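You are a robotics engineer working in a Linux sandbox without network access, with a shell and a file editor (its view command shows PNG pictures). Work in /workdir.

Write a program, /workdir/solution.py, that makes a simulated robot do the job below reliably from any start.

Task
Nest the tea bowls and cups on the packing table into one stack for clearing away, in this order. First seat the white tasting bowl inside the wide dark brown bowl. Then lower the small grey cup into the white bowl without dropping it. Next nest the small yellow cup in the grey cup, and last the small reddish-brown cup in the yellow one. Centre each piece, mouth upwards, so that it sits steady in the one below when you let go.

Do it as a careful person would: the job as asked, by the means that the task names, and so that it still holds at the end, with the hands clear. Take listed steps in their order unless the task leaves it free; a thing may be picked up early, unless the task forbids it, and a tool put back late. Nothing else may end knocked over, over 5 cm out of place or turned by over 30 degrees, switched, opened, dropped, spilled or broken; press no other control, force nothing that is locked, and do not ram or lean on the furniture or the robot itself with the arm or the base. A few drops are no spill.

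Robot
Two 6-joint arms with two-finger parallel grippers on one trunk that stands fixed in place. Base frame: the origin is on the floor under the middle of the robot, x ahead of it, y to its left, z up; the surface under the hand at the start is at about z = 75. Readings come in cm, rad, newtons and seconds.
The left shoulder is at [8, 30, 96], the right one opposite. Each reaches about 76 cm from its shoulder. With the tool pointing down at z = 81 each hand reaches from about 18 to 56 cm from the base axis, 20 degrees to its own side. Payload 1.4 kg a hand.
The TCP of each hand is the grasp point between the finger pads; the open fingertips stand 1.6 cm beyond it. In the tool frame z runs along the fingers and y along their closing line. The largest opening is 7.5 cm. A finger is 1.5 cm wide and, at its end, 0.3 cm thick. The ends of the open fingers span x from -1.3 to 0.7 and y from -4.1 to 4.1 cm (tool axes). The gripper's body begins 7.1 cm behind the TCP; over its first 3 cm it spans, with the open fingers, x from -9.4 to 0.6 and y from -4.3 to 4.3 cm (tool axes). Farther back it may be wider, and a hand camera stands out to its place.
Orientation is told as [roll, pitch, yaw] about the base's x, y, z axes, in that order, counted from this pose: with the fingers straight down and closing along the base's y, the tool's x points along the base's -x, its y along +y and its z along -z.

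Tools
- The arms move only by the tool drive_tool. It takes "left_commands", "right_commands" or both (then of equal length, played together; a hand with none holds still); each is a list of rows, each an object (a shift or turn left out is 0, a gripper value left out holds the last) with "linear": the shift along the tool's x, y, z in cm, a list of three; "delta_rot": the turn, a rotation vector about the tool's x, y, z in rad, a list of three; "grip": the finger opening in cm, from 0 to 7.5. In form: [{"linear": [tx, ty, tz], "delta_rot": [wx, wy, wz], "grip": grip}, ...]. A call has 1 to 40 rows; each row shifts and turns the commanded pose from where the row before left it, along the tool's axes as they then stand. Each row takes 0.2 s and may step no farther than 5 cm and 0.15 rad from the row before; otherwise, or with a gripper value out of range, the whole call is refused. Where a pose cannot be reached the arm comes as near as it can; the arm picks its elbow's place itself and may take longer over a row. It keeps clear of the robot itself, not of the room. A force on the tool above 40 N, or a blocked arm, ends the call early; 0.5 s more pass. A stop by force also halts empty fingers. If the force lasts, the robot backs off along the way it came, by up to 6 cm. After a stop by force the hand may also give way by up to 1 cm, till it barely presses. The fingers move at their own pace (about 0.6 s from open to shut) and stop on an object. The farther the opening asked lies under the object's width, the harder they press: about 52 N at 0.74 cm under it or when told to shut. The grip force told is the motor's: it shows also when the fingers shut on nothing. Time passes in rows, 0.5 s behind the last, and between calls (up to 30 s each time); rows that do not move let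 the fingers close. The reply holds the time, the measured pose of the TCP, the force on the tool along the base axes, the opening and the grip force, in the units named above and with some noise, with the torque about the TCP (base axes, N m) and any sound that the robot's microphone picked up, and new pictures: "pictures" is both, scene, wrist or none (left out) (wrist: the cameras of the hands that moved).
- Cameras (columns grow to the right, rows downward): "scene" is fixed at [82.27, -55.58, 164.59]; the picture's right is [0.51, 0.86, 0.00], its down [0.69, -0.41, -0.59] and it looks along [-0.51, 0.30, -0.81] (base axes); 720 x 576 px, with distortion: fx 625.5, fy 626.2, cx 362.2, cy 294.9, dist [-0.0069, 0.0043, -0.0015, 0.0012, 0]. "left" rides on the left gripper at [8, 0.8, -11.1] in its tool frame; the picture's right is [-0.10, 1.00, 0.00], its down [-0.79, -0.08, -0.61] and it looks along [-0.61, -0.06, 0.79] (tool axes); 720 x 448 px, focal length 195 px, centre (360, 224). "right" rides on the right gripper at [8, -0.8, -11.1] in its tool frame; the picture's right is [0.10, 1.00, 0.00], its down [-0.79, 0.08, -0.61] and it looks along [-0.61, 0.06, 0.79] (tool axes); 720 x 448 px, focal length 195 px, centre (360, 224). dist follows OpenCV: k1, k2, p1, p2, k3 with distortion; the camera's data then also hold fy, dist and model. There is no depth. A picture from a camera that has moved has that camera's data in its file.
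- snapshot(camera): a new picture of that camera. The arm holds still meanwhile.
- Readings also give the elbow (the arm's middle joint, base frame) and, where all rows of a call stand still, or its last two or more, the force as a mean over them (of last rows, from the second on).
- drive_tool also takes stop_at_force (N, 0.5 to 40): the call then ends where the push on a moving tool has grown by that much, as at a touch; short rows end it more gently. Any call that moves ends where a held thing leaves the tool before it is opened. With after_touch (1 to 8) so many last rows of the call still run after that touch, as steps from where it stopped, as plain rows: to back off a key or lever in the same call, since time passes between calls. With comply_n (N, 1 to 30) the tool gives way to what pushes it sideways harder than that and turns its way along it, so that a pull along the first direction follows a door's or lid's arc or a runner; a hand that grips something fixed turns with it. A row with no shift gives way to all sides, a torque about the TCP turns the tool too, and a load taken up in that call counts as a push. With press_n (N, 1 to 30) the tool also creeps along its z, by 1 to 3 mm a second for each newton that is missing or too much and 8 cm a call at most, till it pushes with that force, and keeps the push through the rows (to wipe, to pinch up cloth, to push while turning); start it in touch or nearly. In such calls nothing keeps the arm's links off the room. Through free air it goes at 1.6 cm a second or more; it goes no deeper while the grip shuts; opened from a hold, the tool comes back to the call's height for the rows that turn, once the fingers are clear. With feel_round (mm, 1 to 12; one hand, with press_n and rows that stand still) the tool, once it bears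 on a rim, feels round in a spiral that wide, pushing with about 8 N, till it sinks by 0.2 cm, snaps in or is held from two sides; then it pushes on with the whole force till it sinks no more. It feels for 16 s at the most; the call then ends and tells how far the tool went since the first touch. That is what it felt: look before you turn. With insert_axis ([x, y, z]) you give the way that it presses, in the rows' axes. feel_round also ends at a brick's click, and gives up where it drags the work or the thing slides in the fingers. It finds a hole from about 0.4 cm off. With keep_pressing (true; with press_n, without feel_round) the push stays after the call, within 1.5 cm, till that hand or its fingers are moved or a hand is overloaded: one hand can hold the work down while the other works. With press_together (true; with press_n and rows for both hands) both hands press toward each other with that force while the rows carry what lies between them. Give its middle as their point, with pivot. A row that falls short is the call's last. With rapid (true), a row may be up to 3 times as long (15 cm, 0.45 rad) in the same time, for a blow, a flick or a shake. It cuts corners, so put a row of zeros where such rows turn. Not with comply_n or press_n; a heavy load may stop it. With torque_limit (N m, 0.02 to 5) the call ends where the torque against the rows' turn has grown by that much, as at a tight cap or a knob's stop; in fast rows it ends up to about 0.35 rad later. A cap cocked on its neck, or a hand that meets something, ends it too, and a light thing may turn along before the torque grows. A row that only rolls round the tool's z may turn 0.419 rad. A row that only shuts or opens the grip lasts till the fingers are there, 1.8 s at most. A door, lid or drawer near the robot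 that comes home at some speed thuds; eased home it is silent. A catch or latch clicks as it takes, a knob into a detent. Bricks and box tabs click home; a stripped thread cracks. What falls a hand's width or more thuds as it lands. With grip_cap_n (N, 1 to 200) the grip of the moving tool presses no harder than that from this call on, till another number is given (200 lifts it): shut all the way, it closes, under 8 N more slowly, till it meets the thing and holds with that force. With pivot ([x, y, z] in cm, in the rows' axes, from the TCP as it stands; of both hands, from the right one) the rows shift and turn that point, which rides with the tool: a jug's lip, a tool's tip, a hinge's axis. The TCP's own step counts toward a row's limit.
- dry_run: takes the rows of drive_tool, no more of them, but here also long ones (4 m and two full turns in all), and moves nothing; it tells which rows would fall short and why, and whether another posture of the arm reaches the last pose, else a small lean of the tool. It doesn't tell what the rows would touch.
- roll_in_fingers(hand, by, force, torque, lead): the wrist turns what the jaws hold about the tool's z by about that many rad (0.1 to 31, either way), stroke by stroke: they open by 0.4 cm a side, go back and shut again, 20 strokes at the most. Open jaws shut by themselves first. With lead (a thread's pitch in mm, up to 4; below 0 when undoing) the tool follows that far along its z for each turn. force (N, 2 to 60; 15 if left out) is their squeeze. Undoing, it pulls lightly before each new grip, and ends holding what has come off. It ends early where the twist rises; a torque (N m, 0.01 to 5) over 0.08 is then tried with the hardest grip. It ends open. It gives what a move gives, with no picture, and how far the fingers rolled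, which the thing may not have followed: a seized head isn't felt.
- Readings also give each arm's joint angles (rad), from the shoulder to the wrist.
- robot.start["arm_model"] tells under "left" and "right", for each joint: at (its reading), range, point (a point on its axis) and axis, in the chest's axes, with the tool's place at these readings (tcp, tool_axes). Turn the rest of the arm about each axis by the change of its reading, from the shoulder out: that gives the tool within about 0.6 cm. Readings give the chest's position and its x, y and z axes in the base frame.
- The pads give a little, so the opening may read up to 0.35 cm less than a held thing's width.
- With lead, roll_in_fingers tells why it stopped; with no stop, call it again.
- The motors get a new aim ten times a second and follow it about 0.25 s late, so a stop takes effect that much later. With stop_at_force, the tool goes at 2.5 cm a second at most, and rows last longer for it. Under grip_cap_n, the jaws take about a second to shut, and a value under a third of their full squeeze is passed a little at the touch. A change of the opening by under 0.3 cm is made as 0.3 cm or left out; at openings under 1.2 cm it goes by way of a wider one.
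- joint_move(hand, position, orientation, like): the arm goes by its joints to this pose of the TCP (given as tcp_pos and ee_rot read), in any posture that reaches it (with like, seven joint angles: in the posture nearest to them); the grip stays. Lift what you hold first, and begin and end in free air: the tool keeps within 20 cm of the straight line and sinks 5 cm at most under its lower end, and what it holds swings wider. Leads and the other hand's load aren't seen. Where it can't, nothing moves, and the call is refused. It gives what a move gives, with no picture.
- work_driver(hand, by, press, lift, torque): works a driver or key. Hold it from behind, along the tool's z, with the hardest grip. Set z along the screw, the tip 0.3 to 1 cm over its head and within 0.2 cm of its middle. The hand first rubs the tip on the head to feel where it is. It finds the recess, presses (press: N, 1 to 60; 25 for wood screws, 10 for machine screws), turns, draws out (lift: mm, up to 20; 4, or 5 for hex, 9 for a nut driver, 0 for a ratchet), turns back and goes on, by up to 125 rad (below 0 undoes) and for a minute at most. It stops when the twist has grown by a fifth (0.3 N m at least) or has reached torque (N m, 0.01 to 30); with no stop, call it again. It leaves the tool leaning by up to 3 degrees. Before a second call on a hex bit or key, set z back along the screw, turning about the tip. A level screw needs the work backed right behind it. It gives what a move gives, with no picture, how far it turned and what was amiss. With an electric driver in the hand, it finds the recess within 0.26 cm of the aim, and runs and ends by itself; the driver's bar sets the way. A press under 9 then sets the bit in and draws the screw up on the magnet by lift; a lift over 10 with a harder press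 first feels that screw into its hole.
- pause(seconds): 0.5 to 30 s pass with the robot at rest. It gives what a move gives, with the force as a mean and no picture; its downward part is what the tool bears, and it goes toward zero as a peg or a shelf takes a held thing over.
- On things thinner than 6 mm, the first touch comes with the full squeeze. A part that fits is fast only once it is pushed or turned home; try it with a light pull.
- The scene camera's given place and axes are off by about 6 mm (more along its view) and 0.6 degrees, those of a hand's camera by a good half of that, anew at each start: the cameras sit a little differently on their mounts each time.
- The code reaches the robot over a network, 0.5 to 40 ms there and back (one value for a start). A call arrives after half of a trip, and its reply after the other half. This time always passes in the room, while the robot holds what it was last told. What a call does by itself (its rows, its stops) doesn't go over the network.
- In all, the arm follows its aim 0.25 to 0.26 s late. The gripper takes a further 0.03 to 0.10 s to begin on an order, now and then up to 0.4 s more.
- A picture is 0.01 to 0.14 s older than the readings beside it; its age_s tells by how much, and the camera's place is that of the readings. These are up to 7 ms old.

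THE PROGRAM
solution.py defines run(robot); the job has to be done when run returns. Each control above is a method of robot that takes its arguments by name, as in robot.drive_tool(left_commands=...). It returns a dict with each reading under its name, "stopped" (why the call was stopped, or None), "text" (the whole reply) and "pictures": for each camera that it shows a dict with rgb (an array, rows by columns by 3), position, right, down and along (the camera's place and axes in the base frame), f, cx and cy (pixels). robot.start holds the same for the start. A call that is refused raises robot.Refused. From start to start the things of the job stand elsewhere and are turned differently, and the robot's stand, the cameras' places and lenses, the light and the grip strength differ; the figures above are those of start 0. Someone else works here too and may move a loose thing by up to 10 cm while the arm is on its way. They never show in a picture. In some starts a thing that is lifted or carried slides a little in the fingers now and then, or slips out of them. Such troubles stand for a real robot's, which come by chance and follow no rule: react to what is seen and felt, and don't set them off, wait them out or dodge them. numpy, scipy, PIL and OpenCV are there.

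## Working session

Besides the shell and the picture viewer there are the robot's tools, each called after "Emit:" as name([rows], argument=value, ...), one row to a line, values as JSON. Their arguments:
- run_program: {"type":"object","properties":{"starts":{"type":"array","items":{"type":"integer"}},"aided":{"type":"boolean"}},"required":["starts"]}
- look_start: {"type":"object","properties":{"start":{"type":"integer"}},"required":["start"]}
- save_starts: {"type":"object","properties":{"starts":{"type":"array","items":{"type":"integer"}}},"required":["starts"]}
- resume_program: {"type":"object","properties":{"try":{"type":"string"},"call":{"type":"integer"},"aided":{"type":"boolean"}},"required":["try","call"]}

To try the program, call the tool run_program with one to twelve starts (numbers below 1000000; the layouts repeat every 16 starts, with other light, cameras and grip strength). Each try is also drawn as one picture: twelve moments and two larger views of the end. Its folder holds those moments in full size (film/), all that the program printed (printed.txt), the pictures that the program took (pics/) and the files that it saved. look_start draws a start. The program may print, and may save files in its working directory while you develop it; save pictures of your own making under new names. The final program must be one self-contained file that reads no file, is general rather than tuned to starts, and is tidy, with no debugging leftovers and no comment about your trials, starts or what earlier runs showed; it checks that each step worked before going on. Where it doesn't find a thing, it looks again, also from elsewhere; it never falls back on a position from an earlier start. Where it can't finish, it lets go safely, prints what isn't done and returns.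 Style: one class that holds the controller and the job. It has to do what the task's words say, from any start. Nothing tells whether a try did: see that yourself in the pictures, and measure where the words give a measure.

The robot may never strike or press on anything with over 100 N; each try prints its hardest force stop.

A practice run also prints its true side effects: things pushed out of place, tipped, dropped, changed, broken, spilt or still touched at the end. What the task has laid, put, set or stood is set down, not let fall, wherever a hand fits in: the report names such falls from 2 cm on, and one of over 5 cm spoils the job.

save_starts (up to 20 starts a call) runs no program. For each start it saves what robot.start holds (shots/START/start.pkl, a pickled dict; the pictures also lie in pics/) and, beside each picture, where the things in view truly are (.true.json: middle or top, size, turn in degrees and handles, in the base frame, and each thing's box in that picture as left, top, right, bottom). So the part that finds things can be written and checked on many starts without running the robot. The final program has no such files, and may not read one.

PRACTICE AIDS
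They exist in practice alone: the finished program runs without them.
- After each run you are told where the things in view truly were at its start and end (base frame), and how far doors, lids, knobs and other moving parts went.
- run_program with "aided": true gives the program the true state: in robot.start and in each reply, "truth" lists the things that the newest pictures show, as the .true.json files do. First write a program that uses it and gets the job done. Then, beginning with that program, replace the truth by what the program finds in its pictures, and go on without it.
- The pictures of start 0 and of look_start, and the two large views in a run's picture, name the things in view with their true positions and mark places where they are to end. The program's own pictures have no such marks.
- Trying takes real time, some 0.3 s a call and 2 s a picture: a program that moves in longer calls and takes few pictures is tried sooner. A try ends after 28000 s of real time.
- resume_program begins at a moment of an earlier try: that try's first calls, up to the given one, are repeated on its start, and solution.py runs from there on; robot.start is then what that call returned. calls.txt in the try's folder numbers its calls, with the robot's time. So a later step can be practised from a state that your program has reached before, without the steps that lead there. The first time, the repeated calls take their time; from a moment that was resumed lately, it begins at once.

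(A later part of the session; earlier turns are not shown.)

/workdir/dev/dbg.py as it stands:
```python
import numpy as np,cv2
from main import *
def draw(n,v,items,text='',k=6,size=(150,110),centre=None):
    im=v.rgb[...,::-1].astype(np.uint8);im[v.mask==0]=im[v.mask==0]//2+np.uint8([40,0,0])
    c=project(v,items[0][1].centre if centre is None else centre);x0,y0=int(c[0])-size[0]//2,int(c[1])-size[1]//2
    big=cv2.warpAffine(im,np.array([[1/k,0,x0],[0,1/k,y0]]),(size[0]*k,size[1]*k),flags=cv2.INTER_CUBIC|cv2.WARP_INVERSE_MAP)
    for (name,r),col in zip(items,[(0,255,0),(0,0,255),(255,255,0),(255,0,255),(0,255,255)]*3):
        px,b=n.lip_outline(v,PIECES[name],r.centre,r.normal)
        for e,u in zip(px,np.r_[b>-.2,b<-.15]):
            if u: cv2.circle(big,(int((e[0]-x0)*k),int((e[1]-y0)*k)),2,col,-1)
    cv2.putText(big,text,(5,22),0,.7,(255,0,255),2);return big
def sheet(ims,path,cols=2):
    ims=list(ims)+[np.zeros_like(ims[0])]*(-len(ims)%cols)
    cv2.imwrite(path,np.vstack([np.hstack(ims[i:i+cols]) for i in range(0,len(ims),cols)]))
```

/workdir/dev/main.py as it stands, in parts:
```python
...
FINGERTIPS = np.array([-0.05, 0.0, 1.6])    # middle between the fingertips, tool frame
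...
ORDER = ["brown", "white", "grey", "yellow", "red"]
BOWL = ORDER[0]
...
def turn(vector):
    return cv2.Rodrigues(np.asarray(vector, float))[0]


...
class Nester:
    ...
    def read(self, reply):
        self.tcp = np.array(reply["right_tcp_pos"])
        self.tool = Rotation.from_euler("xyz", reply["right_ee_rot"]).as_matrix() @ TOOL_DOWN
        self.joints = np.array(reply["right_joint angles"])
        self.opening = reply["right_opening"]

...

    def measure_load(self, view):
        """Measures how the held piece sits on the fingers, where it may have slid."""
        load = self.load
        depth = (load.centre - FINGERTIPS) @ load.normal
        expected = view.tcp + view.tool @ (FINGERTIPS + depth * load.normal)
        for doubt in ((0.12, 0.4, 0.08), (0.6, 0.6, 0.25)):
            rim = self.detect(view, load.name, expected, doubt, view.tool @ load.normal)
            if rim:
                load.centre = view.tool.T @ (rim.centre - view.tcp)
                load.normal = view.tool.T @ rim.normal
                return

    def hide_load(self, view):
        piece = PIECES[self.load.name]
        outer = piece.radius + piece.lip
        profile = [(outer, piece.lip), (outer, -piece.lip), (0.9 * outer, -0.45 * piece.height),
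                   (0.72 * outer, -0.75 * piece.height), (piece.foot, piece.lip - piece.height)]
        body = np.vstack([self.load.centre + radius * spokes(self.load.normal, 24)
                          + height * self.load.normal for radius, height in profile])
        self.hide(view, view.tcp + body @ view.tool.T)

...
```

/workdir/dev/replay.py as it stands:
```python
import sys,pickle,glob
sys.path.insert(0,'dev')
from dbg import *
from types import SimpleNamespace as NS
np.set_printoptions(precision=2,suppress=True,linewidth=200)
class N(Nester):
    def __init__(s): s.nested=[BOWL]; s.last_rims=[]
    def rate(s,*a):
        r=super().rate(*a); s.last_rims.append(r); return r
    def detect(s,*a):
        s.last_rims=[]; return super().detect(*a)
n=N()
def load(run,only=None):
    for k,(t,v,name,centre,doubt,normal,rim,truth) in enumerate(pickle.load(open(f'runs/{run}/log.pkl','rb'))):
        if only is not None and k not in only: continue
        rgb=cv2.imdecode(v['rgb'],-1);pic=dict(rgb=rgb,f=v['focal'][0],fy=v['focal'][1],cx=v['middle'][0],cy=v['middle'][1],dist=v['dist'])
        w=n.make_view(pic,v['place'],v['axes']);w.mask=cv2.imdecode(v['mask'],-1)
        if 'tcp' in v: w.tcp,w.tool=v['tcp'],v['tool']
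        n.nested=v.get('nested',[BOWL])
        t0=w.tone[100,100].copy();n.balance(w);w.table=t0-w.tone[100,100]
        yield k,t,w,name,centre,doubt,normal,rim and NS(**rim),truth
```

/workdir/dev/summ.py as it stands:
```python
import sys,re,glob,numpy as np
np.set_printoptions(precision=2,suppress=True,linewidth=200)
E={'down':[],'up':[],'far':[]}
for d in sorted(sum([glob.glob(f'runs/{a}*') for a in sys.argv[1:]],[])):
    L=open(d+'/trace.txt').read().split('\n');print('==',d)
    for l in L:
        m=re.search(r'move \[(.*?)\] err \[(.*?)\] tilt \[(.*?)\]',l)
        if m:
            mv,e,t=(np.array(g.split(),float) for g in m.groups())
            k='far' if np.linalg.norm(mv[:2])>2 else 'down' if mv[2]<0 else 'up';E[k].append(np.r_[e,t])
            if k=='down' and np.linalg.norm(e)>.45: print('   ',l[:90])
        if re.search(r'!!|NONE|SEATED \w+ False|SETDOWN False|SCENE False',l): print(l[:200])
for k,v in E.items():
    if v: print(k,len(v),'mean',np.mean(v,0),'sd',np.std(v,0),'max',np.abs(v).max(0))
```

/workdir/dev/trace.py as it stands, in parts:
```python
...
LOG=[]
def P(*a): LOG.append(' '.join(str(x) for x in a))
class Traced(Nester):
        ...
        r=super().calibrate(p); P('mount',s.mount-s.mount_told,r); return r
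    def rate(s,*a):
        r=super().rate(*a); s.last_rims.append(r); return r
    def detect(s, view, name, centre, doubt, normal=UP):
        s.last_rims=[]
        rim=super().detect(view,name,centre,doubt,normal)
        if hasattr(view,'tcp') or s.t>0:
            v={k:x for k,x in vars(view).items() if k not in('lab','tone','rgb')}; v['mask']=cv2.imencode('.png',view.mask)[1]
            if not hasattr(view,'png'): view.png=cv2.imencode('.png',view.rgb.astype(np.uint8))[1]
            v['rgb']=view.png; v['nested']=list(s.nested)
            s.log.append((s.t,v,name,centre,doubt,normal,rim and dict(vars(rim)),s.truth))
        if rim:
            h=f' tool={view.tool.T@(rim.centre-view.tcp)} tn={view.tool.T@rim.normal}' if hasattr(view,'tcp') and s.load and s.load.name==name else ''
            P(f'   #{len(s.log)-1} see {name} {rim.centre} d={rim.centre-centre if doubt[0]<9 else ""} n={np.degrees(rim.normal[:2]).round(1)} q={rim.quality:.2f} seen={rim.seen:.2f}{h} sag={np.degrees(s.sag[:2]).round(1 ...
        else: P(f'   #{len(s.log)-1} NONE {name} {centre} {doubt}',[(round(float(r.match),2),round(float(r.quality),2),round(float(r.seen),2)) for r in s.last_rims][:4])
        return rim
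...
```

Emit:
run_program(starts=[2,6], aided=true)

```text
start 2: the program ran to its end; ended at 355 s after 165 calls; force stops 0; side effects: none; picture: runs/013_start2/film.png
truly, at the start (base frame, cm): tasting bowl middle [39.0, -15.0, 77.3], turned 90.0 degrees; slop bowl middle [40.0, -36.0, 78.1], turned -156.0 degrees; tea cup middle [58.8, -20.6, 76.7], turned 90.0 degrees; tea cup middle [38.4, -52.8, 76.7], turned 106.0 degrees; tea cup middle [57.1, -46.3, 76.7], turned 29.0 degrees; display turntable plug middle [37.0, 49.0, 85.0], turned 90.0 degrees; display turntable cord middle [40.6, 44.8, 76.6]; turntable plate middle [53.5, 37.0, 79.0], turned to -0.0 degrees (shut 0.0, open 360.0); tea cloth middle [41.9, 11.4, 75.1], its own corners [[48.0, -0.8, 75.1], [51.4, 20.6, 75.1], [36.4, 23.2, 75.1], [33.0, 1.8, 75.2]], 100% lying open; display turntable middle [54.8, 37.0, 76.7], turned 90.0 degrees; teapot lid middle [52.5, -17.0, 81.0], turned 122.0 degrees; teapot middle [51.9, -17.7, 77.8], turned 52.0 degrees; tea jar middle [56.7, -31.3, 78.3], turned 90.0 degrees; cork stopper middle [64.1, -33.3, 81.6], turned 90.0 degrees; worn gift box lid middle [60.7, 5.3, 82.0], turned 92.0 degrees; teapot lid middle [60.2, -10.9, 81.2], turned 162.0 degrees
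truly, at the end (base frame, cm): tasting bowl middle [40.1, -36.1, 77.9], turned 58.0 degrees; slop bowl middle [40.0, -36.0, 78.1], turned -156.0 degrees; tea cup middle [40.3, -36.2, 77.8], turned 58.0 degrees; tea cup middle [40.3, -36.2, 79.7], turned 118.0 degrees; tea cup middle [40.3, -36.2, 81.6], turned 29.0 degrees; display turntable plug middle [37.0, 49.0, 85.0], turned 90.0 degrees; teapot lid middle [52.5, -17.0, 81.0], turned 122.0 degrees; tea jar middle [56.7, -31.3, 78.3], turned 90.0 degrees; teapot middle [51.9, -17.7, 77.8], turned 51.0 degrees; turntable plate middle [53.5, 37.0, 79.0], turned to -0.0 degrees (shut 0.0, open 360.0); tea cloth middle [41.9, 11.4, 75.1], its own corners [[48.0, -0.8, 75.1], [51.4, 20.6, 75.1], [36.4, 23.2, 75.1], [33.0, 1.8, 75.2]], 100% lying open; cork stopper middle [64.1, -33.3, 81.6], turned 90.0 degrees; display turntable middle [54.8, 37.0, 76.7], turned 90.0 degrees; tea caddy middle [64.1, -33.3, 78.2], turned 90.0 degrees; clay teapot lid middle [66.9, -26.2, 80.7], turned 90.0 degrees; teapot lid middle [60.2, -10.9, 81.2], turned 162.0 degrees
truly, parts that move: turntable plate turns from 0 (shut) to 360 (open) degrees: -0 at the start, -0 to -0 on the way, -0 at the end; ink pad lid turns from 0 (shut) to 180 (open) degrees: 180 at the start, 180 to 180 on the way, 180 at the end; dial turns from 0 (shut) to 355 (open) degrees: 0 at the start, 0 to 0 on the way, 0 at the end
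The white bowl is 0.1 cm off centre, -0.1 cm above its seat and tilted by 0 degrees.
The grey cup is 0.2 cm off centre, -0.1 cm above its seat and tilted by 2 degrees.
The yellow cup is 0.0 cm off centre, +0.1 cm above its seat and tilted by 2 degrees.
The reddish-brown cup is 0.1 cm off centre, -0.0 cm above its seat and tilted by 1 degrees.
The stack is complete.

start 6: the program ran to its end; ended at 311 s after 149 calls; force stops 0; side effects: none; picture: runs/013_start6/film.png
truly, at the start (base frame, cm): tasting bowl middle [38.0, -14.4, 77.3], turned 76.0 degrees; slop bowl middle [38.9, -40.9, 78.1], turned 85.0 degrees; tea cup middle [58.8, -20.6, 76.7], turned 90.0 degrees; tea cup middle [44.3, -54.7, 76.7], turned 107.0 degrees; tea cup middle [56.4, -43.7, 76.7], turned -139.0 degrees; display turntable plug middle [37.0, 49.0, 85.0], turned 90.0 degrees; display turntable cord middle [40.6, 44.7, 76.6]; turntable plate middle [53.5, 37.0, 79.0], turned to -0.0 degrees (shut 0.0, open 360.0); tea cloth middle [41.9, 11.3, 75.1], its own corners [[48.0, -0.9, 75.1], [51.4, 20.6, 75.1], [36.4, 23.2, 75.1], [33.0, 1.8, 75.2]], 100% lying open; display turntable middle [54.8, 37.0, 76.7], turned 90.0 degrees; tea jar middle [56.7, -31.3, 78.3], turned 90.0 degrees; teapot lid middle [52.5, -17.0, 81.0], turned 122.0 degrees; rubber stamp middle [42.0, -65.0, 78.9], turned 90.0 degrees; teapot middle [51.9, -17.7, 77.8], turned 52.0 degrees; cork stopper middle [64.1, -33.3, 81.6], turned 90.0 degrees; worn gift box lid middle [60.7, 5.2, 82.0], turned 92.0 degrees
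truly, at the end (base frame, cm): tasting bowl middle [39.0, -40.8, 77.9], turned 43.0 degrees; slop bowl middle [38.9, -40.9, 78.1], turned 84.0 degrees; tea cup middle [39.0, -40.7, 77.8], turned 96.0 degrees; tea cup middle [39.0, -40.7, 79.7], turned 126.0 degrees; tea cup middle [39.0, -40.7, 81.6], turned -142.0 degrees; display turntable plug middle [37.0, 49.0, 85.0], turned 90.0 degrees; teapot lid middle [52.6, -17.1, 81.0], turned 120.0 degrees; display turntable cord middle [40.6, 44.7, 76.6]; tea jar middle [56.7, -31.3, 78.3], turned 90.0 degrees; teapot middle [52.1, -17.8, 77.8], turned 49.0 degrees; turntable plate middle [53.5, 37.0, 79.0], turned to -0.0 degrees (shut 0.0, open 360.0); tea cloth middle [41.9, 11.3, 75.1], its own corners [[48.0, -0.9, 75.1], [51.4, 20.6, 75.1], [36.4, 23.2, 75.1], [33.0, 1.8, 75.2]], 100% lying open; cork stopper middle [64.1, -33.3, 81.6], turned 90.0 degrees; display turntable middle [54.8, 37.0, 76.7], turned 90.0 degrees; tea caddy middle [64.1, -33.3, 78.2], turned 90.0 degrees; clay teapot lid middle [66.9, -26.3, 80.7], turned 90.0 degrees
truly, parts that move: turntable plate turns from 0 (shut) to 360 (open) degrees: -0 at the start, -0 to -0 on the way, -0 at the end; ink pad lid turns from 0 (shut) to 180 (open) degrees: 180 at the start, 180 to 180 on the way, 180 at the end; dial turns from 0 (shut) to 355 (open) degrees: 0 at the start, 0 to 0 on the way, 0 at the end
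The white bowl is 0.1 cm off centre, -0.1 cm above its seat and tilted by 0 degrees.
The grey cup is 0.2 cm off centre, -0.1 cm above its seat and tilted by 1 degrees.
The yellow cup is 0.0 cm off centre, -0.1 cm above its seat and tilted by 1 degrees.
The reddish-brown cup is 0.1 cm off centre, +0.1 cm above its seat and tilted by 1 degrees.
The stack is complete.
```

```bash
cd /workdir; python3 dev/summ.py 013 | cut -c1-170; grep -A12 "INJECT drop grey" runs/013_start6/trace.txt | cut -c1-260
```

```text
== runs/013_start2
!!INJECT drop white [ 38.82 -15.06  82.14]
          move [-0.52 -0.09 -0.22] err [ 0.42 -0.19  0.31] tilt [-1.1  0.2] L [[-3, -8, -7, -1
          move [-0.03 -0.18 -6.7 ] err [ 0.26 -0.11  0.52] tilt [-1.1 -0.2] L [[-3, -8, -3, -6
!!INJECT drop grey [ 45.8  -12.7   87.54]
   #17 NONE brown [ 40.13 -35.97  80.78] (5.0, 0.5, 0.012) []
   #18 NONE brown [ 50. -32.  81.] (40.0, 0.5, 0.04) []
   #19 NONE brown [ 50. -32.  81.] (40.0, 0.5, 0.04) []
   #25 NONE grey [ 45.49 -12.88  77.94] (1.0, 0.2, 0.1) [(0.13, -0.53, 0.83), (0.11, -0.4, 0.82), (0.12, -0.56, 0.87), (0.14, -0.41, 0.82)]
   #26 NONE grey [ 45.49 -12.88  77.94] (5.0, 0.5, 0.1) [(0.32, 0.26, 1.0), (0.22, 0.18, 1.0), (0.38, 0.33, 1.0), (0.25, 0.2, 1.0)]
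!!INJECT drop yellow [ 38.77 -52.46  83.54]
          move [-0.84  1.23 -0.3 ] err [-0.09  0.17 -0.6 ] tilt [-1.3  0.1] L [[-2, -13, -19, 
!!INJECT drop red [ 40.41 -36.02  85.08]
   #57 NONE red [ 40.54 -35.96  78.18] (5.0, 0.5, 0.1) [(0.41, 0.36, 0.96), (0.42, 0.37, 0.96), (0.43, 0.38, 0.97), (0.42, 0.36, 0.96)]
   #58 NONE red [ 50.   -32.    78.18] (40.0, 0.5, 0.04) [(0.28, 0.18, 0.97), (0.34, 0.24, 1.0), (0.28, 0.18, 0.97), (0.36, 0.27, 1.0)]
== runs/013_start6
!!INJECT drop white [ 39.2  -19.84  82.26]
          move [ 0.27 -0.27 -2.3 ] err [0.21 0.09 0.43] tilt [-0.6  0.2] L [[0, -14, -17, -5, 
!!INJECT drop grey [ 45.91 -12.39  87.69]
   #15 NONE brown [ 38.98 -41.2   81.08] (5.0, 0.5, 0.012) []
   #16 NONE brown [ 50. -32.  81.] (40.0, 0.5, 0.04) []
   #17 NONE brown [ 50. -32.  81.] (40.0, 0.5, 0.04) []
          move [-1.69  0.22 -0.09] err [0.22 0.16 0.42] tilt [-0.5 -0.3] L [[-2, -11, -23, -5,
!!INJECT drop yellow [ 44.02 -55.05  83.87]
!!INJECT drop red [ 38.94 -40.82  85.13]
   #49 NONE red [ 38.94 -40.85  78.18] (5.0, 0.5, 0.1) [(0.41, 0.35, 0.94), (0.37, 0.3, 0.95), (0.42, 0.36, 0.94), (0.37, 0.3, 0.96)]
   #50 NONE red [ 50.   -32.    78.18] (40.0, 0.5, 0.04) [(0.4, 0.32, 0.94), (0.36, 0.29, 0.94), (0.4, 0.32, 0.94), (0.32, 0.24, 0.96)]
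          move [ 0.11 -0.17 -0.25] err [ 0.31 -0.14  0.31] tilt [-0.4  0.2] L [[-4, -4, -15, -
down 79 mean [ 0.01  0.02  0.   -0.04 -0.04] sd [0.14 0.09 0.18 0.38 0.2 ] max [0.42 0.2  0.6  1.3  0.5 ]
up 40 mean [-0.05  0.02 -0.15  0.13  0.03] sd [0.19 0.09 0.48 0.45 0.2 ] max [0.38 0.28 1.92 1.1  0.4 ]
far 28 mean [-0.02 -0.01 -0.01 -0.11  0.04] sd [0.14 0.1  0.26 1.24 0.44] max [0.3  0.21 0.79 5.3  2.  ]
!!INJECT drop grey [ 45.91 -12.39  87.69]
   TRUE [('tasti', [39.0, -40.8, 77.9], 0), ('slop ', [38.9, -40.9, 78.1], 0), ('tea c', [44.1, -12.8, 76.7], 0), ('tea c', [44.3, -54.7, 76.7], 0), ('tea c', [56.4, -43.7, 76.7], 0)]
   #15 NONE brown [ 38.98 -41.2   81.08] (5.0, 0.5, 0.012) []
   #16 NONE brown [ 50. -32.  81.] (40.0, 0.5, 0.04) []
   TRUE [('tasti', [39.0, -40.8, 77.9], 0), ('slop ', [38.9, -40.9, 78.1], 0), ('tea c', [44.1, -12.8, 76.7], 0), ('tea c', [44.3, -54.7, 76.7], 0), ('tea c', [56.4, -43.7, 76.7], 0)]
   #17 NONE brown [ 50. -32.  81.] (40.0, 0.5, 0.04) []
   TRUE [('tasti', [39.0, -40.8, 77.9], 0), ('slop ', [38.9, -40.9, 78.1], 0), ('tea c', [44.1, -12.8, 76.7], 0), ('tea c', [44.3, -54.7, 76.7], 0), ('tea c', [56.4, -43.7, 76.7], 0)]
   #18 see brown [ 39.1  -40.5   80.99] d= n=[1.5 0.6] q=0.86 seen=1.00 sag=[0.6 0.9]
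  t=126.4 n=18 pt=[ 39.02 -40.36  85.92] lag=[-0.23  0.13  0.06] lean=16 F=[-0.7  0.1 -1.3] op=5.17
      move [ -6.62 -28.2   -0.46] err [-0.09  0.14 -0.08] tilt [ 1.  -0.3] L [[-2, -13, -23, -3, -3, -1], [3, 21, -5, 18, 7, 5]]
   TRUE [('tasti', [39.0, -40.8, 77.9], 0), ('slop ', [38.9, -40.9, 78.1], 0), ('tea c', [44.1, -12.8, 76.7], 0), ('tea c', [44.3, -54.7, 76.7], 0), ('tea c', [56.4, -43.7, 76.7], 0)]
   #19 see brown [ 38.94 -41.17  81.06] d=[-0.16 -0.67  0.06] n=[0.3 0.1] q=0.82 seen=0.90 sag=[0.6 0.9]
   #20 see white [ 39.07 -41.08  79.97] d=[-0.01  0.    0.01] n=[-0.2  0.1] q=0.97 seen=1.00 sag=[0.7 0.6]
```

```bash
cd /workdir; cat > dev/tslide.py <<'EOF'
import sys,glob,os
sys.path.insert(0,'dev')
from replay import *
from multiprocessing import Pool
CASES=[(0,0,0),(0,.5,0),(0,.9,0),(0,-.5,0),(.4,0,0),(-.4,0,0),(0,0,10),(0,0,-10),(0,0,20),(0,0,-20),(.3,.5,12)]
def one(run):
    out=[]
    for k,t,w,name,centre,doubt,normal,old,truth in load(run):
        if doubt!=(.12,.4,.08) or not old: continue
        c,nn=w.tool.T@(old.centre-w.tcp),w.tool.T@old.normal
        for case in CASES:
            dx,dz,a=case;R=turn([0,np.radians(a),0])
            # what is believed differs from what is seen
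            n.load=NS(name=name,centre=FINGERTIPS+R@(c-FINGERTIPS)+dz*nn,normal=R@nn)
            import main;keep=main.FINGERTIPS.copy();main.FINGERTIPS[0]+=dx
            n.measure_load(w);main.FINGERTIPS[:]=keep
            out.append((name,case,np.linalg.norm(n.load.centre-c),np.degrees(np.arccos(min(1,n.load.normal@nn)))))
    return out
if __name__=='__main__':
    with Pool(2) as p: O=sum(p.map(one,['012_start11','012_start5','012_start18','013_start6']),[])
    for case in CASES:
        print(case,*[f"{nm}:{np.percentile([o[2] for o in O if o[:2]==(nm,case)],[50,100])}{np.percentile([o[3] for o in O if o[:2]==(nm,case)],[50,100]).round()}" for nm in ORDER[1:]])
EOF
time python3 dev/tslide.py
cat > dev/fault2.py <<'EOF'

# ---- DEV FAULTS ----
class Faulty(Traced):
    def detect(s,view,name,*a):
        if name==BOWL and s.load and s.load.name=='grey': return None
        return super().detect(view,name,*a)
def run(robot):
    s=Faulty(robot)
    try: s.run()
    finally:
        pickle.dump(s.log,open('log.pkl','wb')); open('trace.txt','w').write('\n'.join(LOG))
EOF
cat dev/main.py dev/trace.py dev/fault2.py > solution.py
```

```text
(0, 0, 0) white:[0.   0.03][0. 0.] grey:[0.01 0.03][0. 0.] yellow:[0.01 0.04][0. 0.] red:[0.   0.03][0. 0.]
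(0, 0.5, 0) white:[0.01 0.09][0. 1.] grey:[0.04 0.09][0. 0.] yellow:[0.04 0.13][0. 3.] red:[0.03 0.1 ][0. 2.]
(0, 0.9, 0) white:[0.34 0.56][5. 8.] grey:[0.5  1.05][ 7. 11.] yellow:[0.35 0.9 ][ 6. 10.] red:[0.35 0.9 ][6. 7.]
(0, -0.5, 0) white:[0.02 0.06][0. 2.] grey:[0.04 0.13][0. 2.] yellow:[0.03 0.18][0. 3.] red:[0.03 0.07][0. 0.]
(0.4, 0, 0) white:[0.37 0.45][1. 3.] grey:[0.41 0.46][1. 2.] yellow:[0.41 0.46][1. 2.] red:[0.4 0.5][1. 2.]
(-0.4, 0, 0) white:[0.46 0.57][2. 2.] grey:[0.44 0.53][2. 3.] yellow:[0.46 0.52][2. 2.] red:[0.43 0.5 ][2. 2.]
(0, 0, 10) white:[0.32 0.48][2. 2.] grey:[0.31 0.38][3. 4.] yellow:[0.29 0.35][2. 3.] red:[0.21 0.26][1. 2.]
(0, 0, -10) white:[0.47 0.7 ][5. 8.] grey:[0.45 0.75][ 7. 13.] yellow:[0.4  0.63][ 5. 10.] red:[0.2  0.42][1. 9.]
(0, 0, 20) white:[0.49 0.56][20. 20.] grey:[0.46 0.55][15. 20.] yellow:[0.49 0.97][14. 20.] red:[0.42 0.58][20. 20.]
(0, 0, -20) white:[0.53 0.71][20. 20.] grey:[0.59 1.89][20. 35.] yellow:[0.42 0.79][ 9. 20.] red:[0.39 0.42][20. 36.]
(0.3, 0.5, 12) white:[0.5 0.8][ 9. 13.] grey:[0.5  0.56][12. 13.] yellow:[0.51 0.54][11. 13.] red:[0.31 0.53][ 7. 12.]
real	1m3.329s
user	1m59.600s
sys	0m0.569s
```

Emit:
run_program(starts=[8], aided=true)

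```text
start 8: the program ran to its end; ended at 193 s after 79 calls; force stops 0; side effects: none; picture: runs/014_start8/film.png
truly, at the start (base frame, cm): tasting bowl middle [43.4, -6.6, 77.3], turned 170.0 degrees; slop bowl middle [47.7, -37.1, 78.1], turned -87.0 degrees; tea cup middle [63.8, -20.6, 76.7], turned 90.0 degrees; tea cup middle [43.8, -50.5, 76.7], turned -140.0 degrees; tea cup middle [61.3, -44.9, 76.7], turned -176.0 degrees; display turntable plug middle [42.0, 49.0, 85.0], turned 90.0 degrees; display turntable cord middle [45.6, 44.8, 76.6]; tea cloth middle [46.9, 11.4, 75.1], its own corners [[53.0, -0.8, 75.1], [56.4, 20.6, 75.1], [41.4, 23.2, 75.1], [38.0, 1.8, 75.2]], 100% lying open; turntable plate middle [58.5, 37.0, 79.0], turned to -0.0 degrees (shut 0.0, open 360.0); display turntable middle [59.8, 37.0, 76.7], turned 90.0 degrees; teapot lid middle [57.5, -17.0, 81.0], turned 122.0 degrees; teapot middle [56.9, -17.7, 77.8], turned 52.0 degrees; tea jar middle [61.7, -31.3, 78.3], turned 90.0 degrees; rubber stamp middle [47.0, -65.0, 78.9], turned 90.0 degrees
truly, at the end (base frame, cm): tasting bowl middle [47.8, -36.9, 77.9], turned 128.0 degrees; slop bowl middle [47.7, -37.1, 78.1], turned -87.0 degrees; tea cup middle [63.5, -20.6, 76.7], turned 86.0 degrees; tea cup middle [43.8, -50.5, 76.7], turned -140.0 degrees; tea cup middle [61.3, -44.9, 76.7], turned -176.0 degrees; display turntable plug middle [42.0, 49.0, 85.0], turned 90.0 degrees; display turntable cord middle [45.6, 44.8, 76.6]; teapot lid middle [57.3, -16.9, 81.0], turned 122.0 degrees; teapot middle [56.7, -17.6, 77.8], turned 51.0 degrees; tea jar middle [61.7, -31.3, 78.3], turned 90.0 degrees; tea cloth middle [46.9, 11.4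, 75.1], its own corners [[53.0, -0.8, 75.1], [56.4, 20.6, 75.1], [41.4, 23.2, 75.1], [38.0, 1.8, 75.2]], 100% lying open; turntable plate middle [58.5, 37.0, 79.0], turned to -0.0 degrees (shut 0.0, open 360.0); display turntable middle [59.8, 37.0, 76.7], turned 90.0 degrees; cork stopper middle [69.1, -33.3, 81.6], turned 90.0 degrees; tea caddy middle [69.1, -33.3, 78.2], turned 90.0 degrees; rubber stamp middle [47.0, -65.0, 78.9], turned 90.0 degrees
truly, parts that move: turntable plate turns from 0 (shut) to 360 (open) degrees: -0 at the start, -0 to -0 on the way, -0 at the end; ink pad lid turns from 0 (shut) to 180 (open) degrees: 180 at the start, 180 to 180 on the way, 180 at the end
The white bowl is 0.2 cm off centre, +0.1 cm above its seat and tilted by 0 degrees.
Stopped: the brown bowl is not to be seen standing upright. Not nested: grey cup, yellow cup, reddish-brown cup.
```

```bash
cd /workdir; python3 - <<'EOF'
s=open('dev/main.py').read()
a=s.index('    def measure_load(');b=s.index('    def hide_load(')
s=s[:a]+'''    def measure_load(self, view):
        """Measures how the held piece sits on the fingers; it may slide down them or tip."""
        load, fits = self.load, []
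        depth = (load.centre - FINGERTIPS) @ load.normal
        for tip in (0, -0.15, 0.15, -0.3, 0.3):
            normal = view.tool @ turn([0, tip, 0]) @ load.normal
            expected = view.tcp + view.tool @ FINGERTIPS + depth * normal
            rim = self.detect(view, load.name, expected, (0.12, 0.4, 0.08), normal)
            if rim:
                fits.append((rim.rank - 0.05 * (tip != 0), rim))
        if fits:
            rim = max(fits, key=lambda fit: fit[0])[1]
            load.centre = view.tool.T @ (rim.centre - view.tcp)
            load.normal = view.tool.T @ rim.normal

'''+s[b:]
open('dev/main.py','w').write(s)
EOF
sed -i 's/^CASES=.*/CASES=[(0,0,0),(0,.5,0),(0,.9,0),(0,0,5),(0,0,-5),(0,0,10),(0,0,-10),(0,0,20),(0,0,-20),(0,.5,12)]/' dev/tslide.py; time python3 dev/tslide.py
```

```text
(0, 0, 0) white:[0.   0.03][0. 0.] grey:[0.01 0.03][0. 0.] yellow:[0.01 0.19][0. 1.] red:[0.   0.03][0. 0.]
(0, 0.5, 0) white:[0.01 0.09][0. 1.] grey:[0.04 0.09][0. 0.] yellow:[0.04 0.33][0. 1.] red:[0.03 0.1 ][0. 2.]
(0, 0.9, 0) white:[0.46 1.04][ 7. 12.] grey:[0.9  1.24][10. 12.] yellow:[0.79 1.43][10. 20.] red:[0.35 0.9 ][5. 6.]
(0, 0, 5) white:[0.06 0.18][0. 2.] grey:[0.08 0.14][0. 0.] yellow:[0.1  0.13][0. 0.] red:[0.07 0.1 ][0. 0.]
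(0, 0, -5) white:[0.05 0.17][0. 2.] grey:[0.09 0.17][0. 1.] yellow:[0.11 0.18][0. 2.] red:[0.09 0.19][0. 2.]
(0, 0, 10) white:[0.02 0.11][0. 2.] grey:[0.1 0.2][0. 1.] yellow:[0.14 0.23][1. 2.] red:[0.08 0.15][0. 2.]
(0, 0, -10) white:[0.01 0.11][0. 2.] grey:[0.03 0.15][0. 1.] yellow:[0.03 0.28][0. 2.] red:[0.02 0.2 ][0. 1.]
(0, 0, 20) white:[0.04 0.11][0. 2.] grey:[0.06 0.1 ][0. 0.] yellow:[0.05 0.08][0. 0.] red:[0.05 0.1 ][0. 0.]
(0, 0, -20) white:[0.03 0.14][0. 2.] grey:[0.06 0.1 ][0. 0.] yellow:[0.05 0.11][0. 0.] red:[0.05 0.11][0. 2.]
(0, 0.5, 12) white:[0.05 0.21][0. 2.] grey:[0.15 0.23][0. 1.] yellow:[0.08 0.27][0. 2.] red:[0.14 0.2 ][0. 1.]
real	3m42.023s
user	6m50.383s
sys	0m0.751s
```

```bash
cd /workdir; python3 - <<'EOF'
s=open('dev/main.py').read()
def rep(a,b):
    global s
    assert s.count(a)==1,(s.count(a),a)
    s=s.replace(a,b)
rep('''        for tip in (0, -0.15, 0.15, -0.3, 0.3):
''','''        for slide, tip in ((0, 0), (0.7, 0), (0, -0.15), (0, 0.15), (0, -0.3), (0, 0.3)):
''')
rep("FINGERTIPS + depth * normal","FINGERTIPS + (depth - slide) * normal")
rep("rim.rank - 0.05 * (tip != 0)","rim.rank - (0.06 if slide or tip else 0)")
open('dev/main.py','w').write(s)
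EOF
sed -i 's/^CASES=.*/CASES=[(0,0,0),(0,.9,0),(0,.7,8)]/' dev/tslide.py; time python3 dev/tslide.py
python3 - <<'EOF'
s=open('/workdir/dev/trace.py').read()
s=s.replace("    def rate(s,*a):","""    def measure_load(s,view):
        s.quiet=True; c,nn=s.load.centre,s.load.normal; super().measure_load(view); s.quiet=False
        dc,dn=s.load.centre-c,np.degrees(np.linalg.norm(s.load.normal-nn))
        P('   load',s.load.name,s.load.centre,'d',dc,round(dn,1),'!!SLIDE' if np.linalg.norm(dc)>.4 or dn>6 else '','!!UNSEEN' if s.load.centre is c else '')
    quiet=False
    def rate(s,*a):""")
s=s.replace("        if hasattr(view,'tcp') or s.t>0:","        if s.quiet: return rim\n        if hasattr(view,'tcp') or s.t>0:")
open('/workdir/dev/trace.py','w').write(s)
EOF
cat dev/main.py dev/trace.py > solution.py; python3 -c "import solution"
```

```text
(0, 0, 0) white:[0.   0.03][0. 0.] grey:[0.01 0.03][0. 0.] yellow:[0.01 0.19][0. 1.] red:[0.   0.03][0. 0.]
(0, 0.9, 0) white:[0.01 0.06][0. 0.] grey:[0.02 0.05][0. 0.] yellow:[0.02 0.06][0. 0.] red:[0.01 0.02][0. 0.]
(0, 0.7, 8) white:[0.06 0.26][0. 2.] grey:[0.08 0.27][0. 3.] yellow:[0.07 0.36][0. 1.] red:[0.07 0.2 ][0. 2.]
real	1m31.456s
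user	2m42.382s
sys	0m0.654s
```

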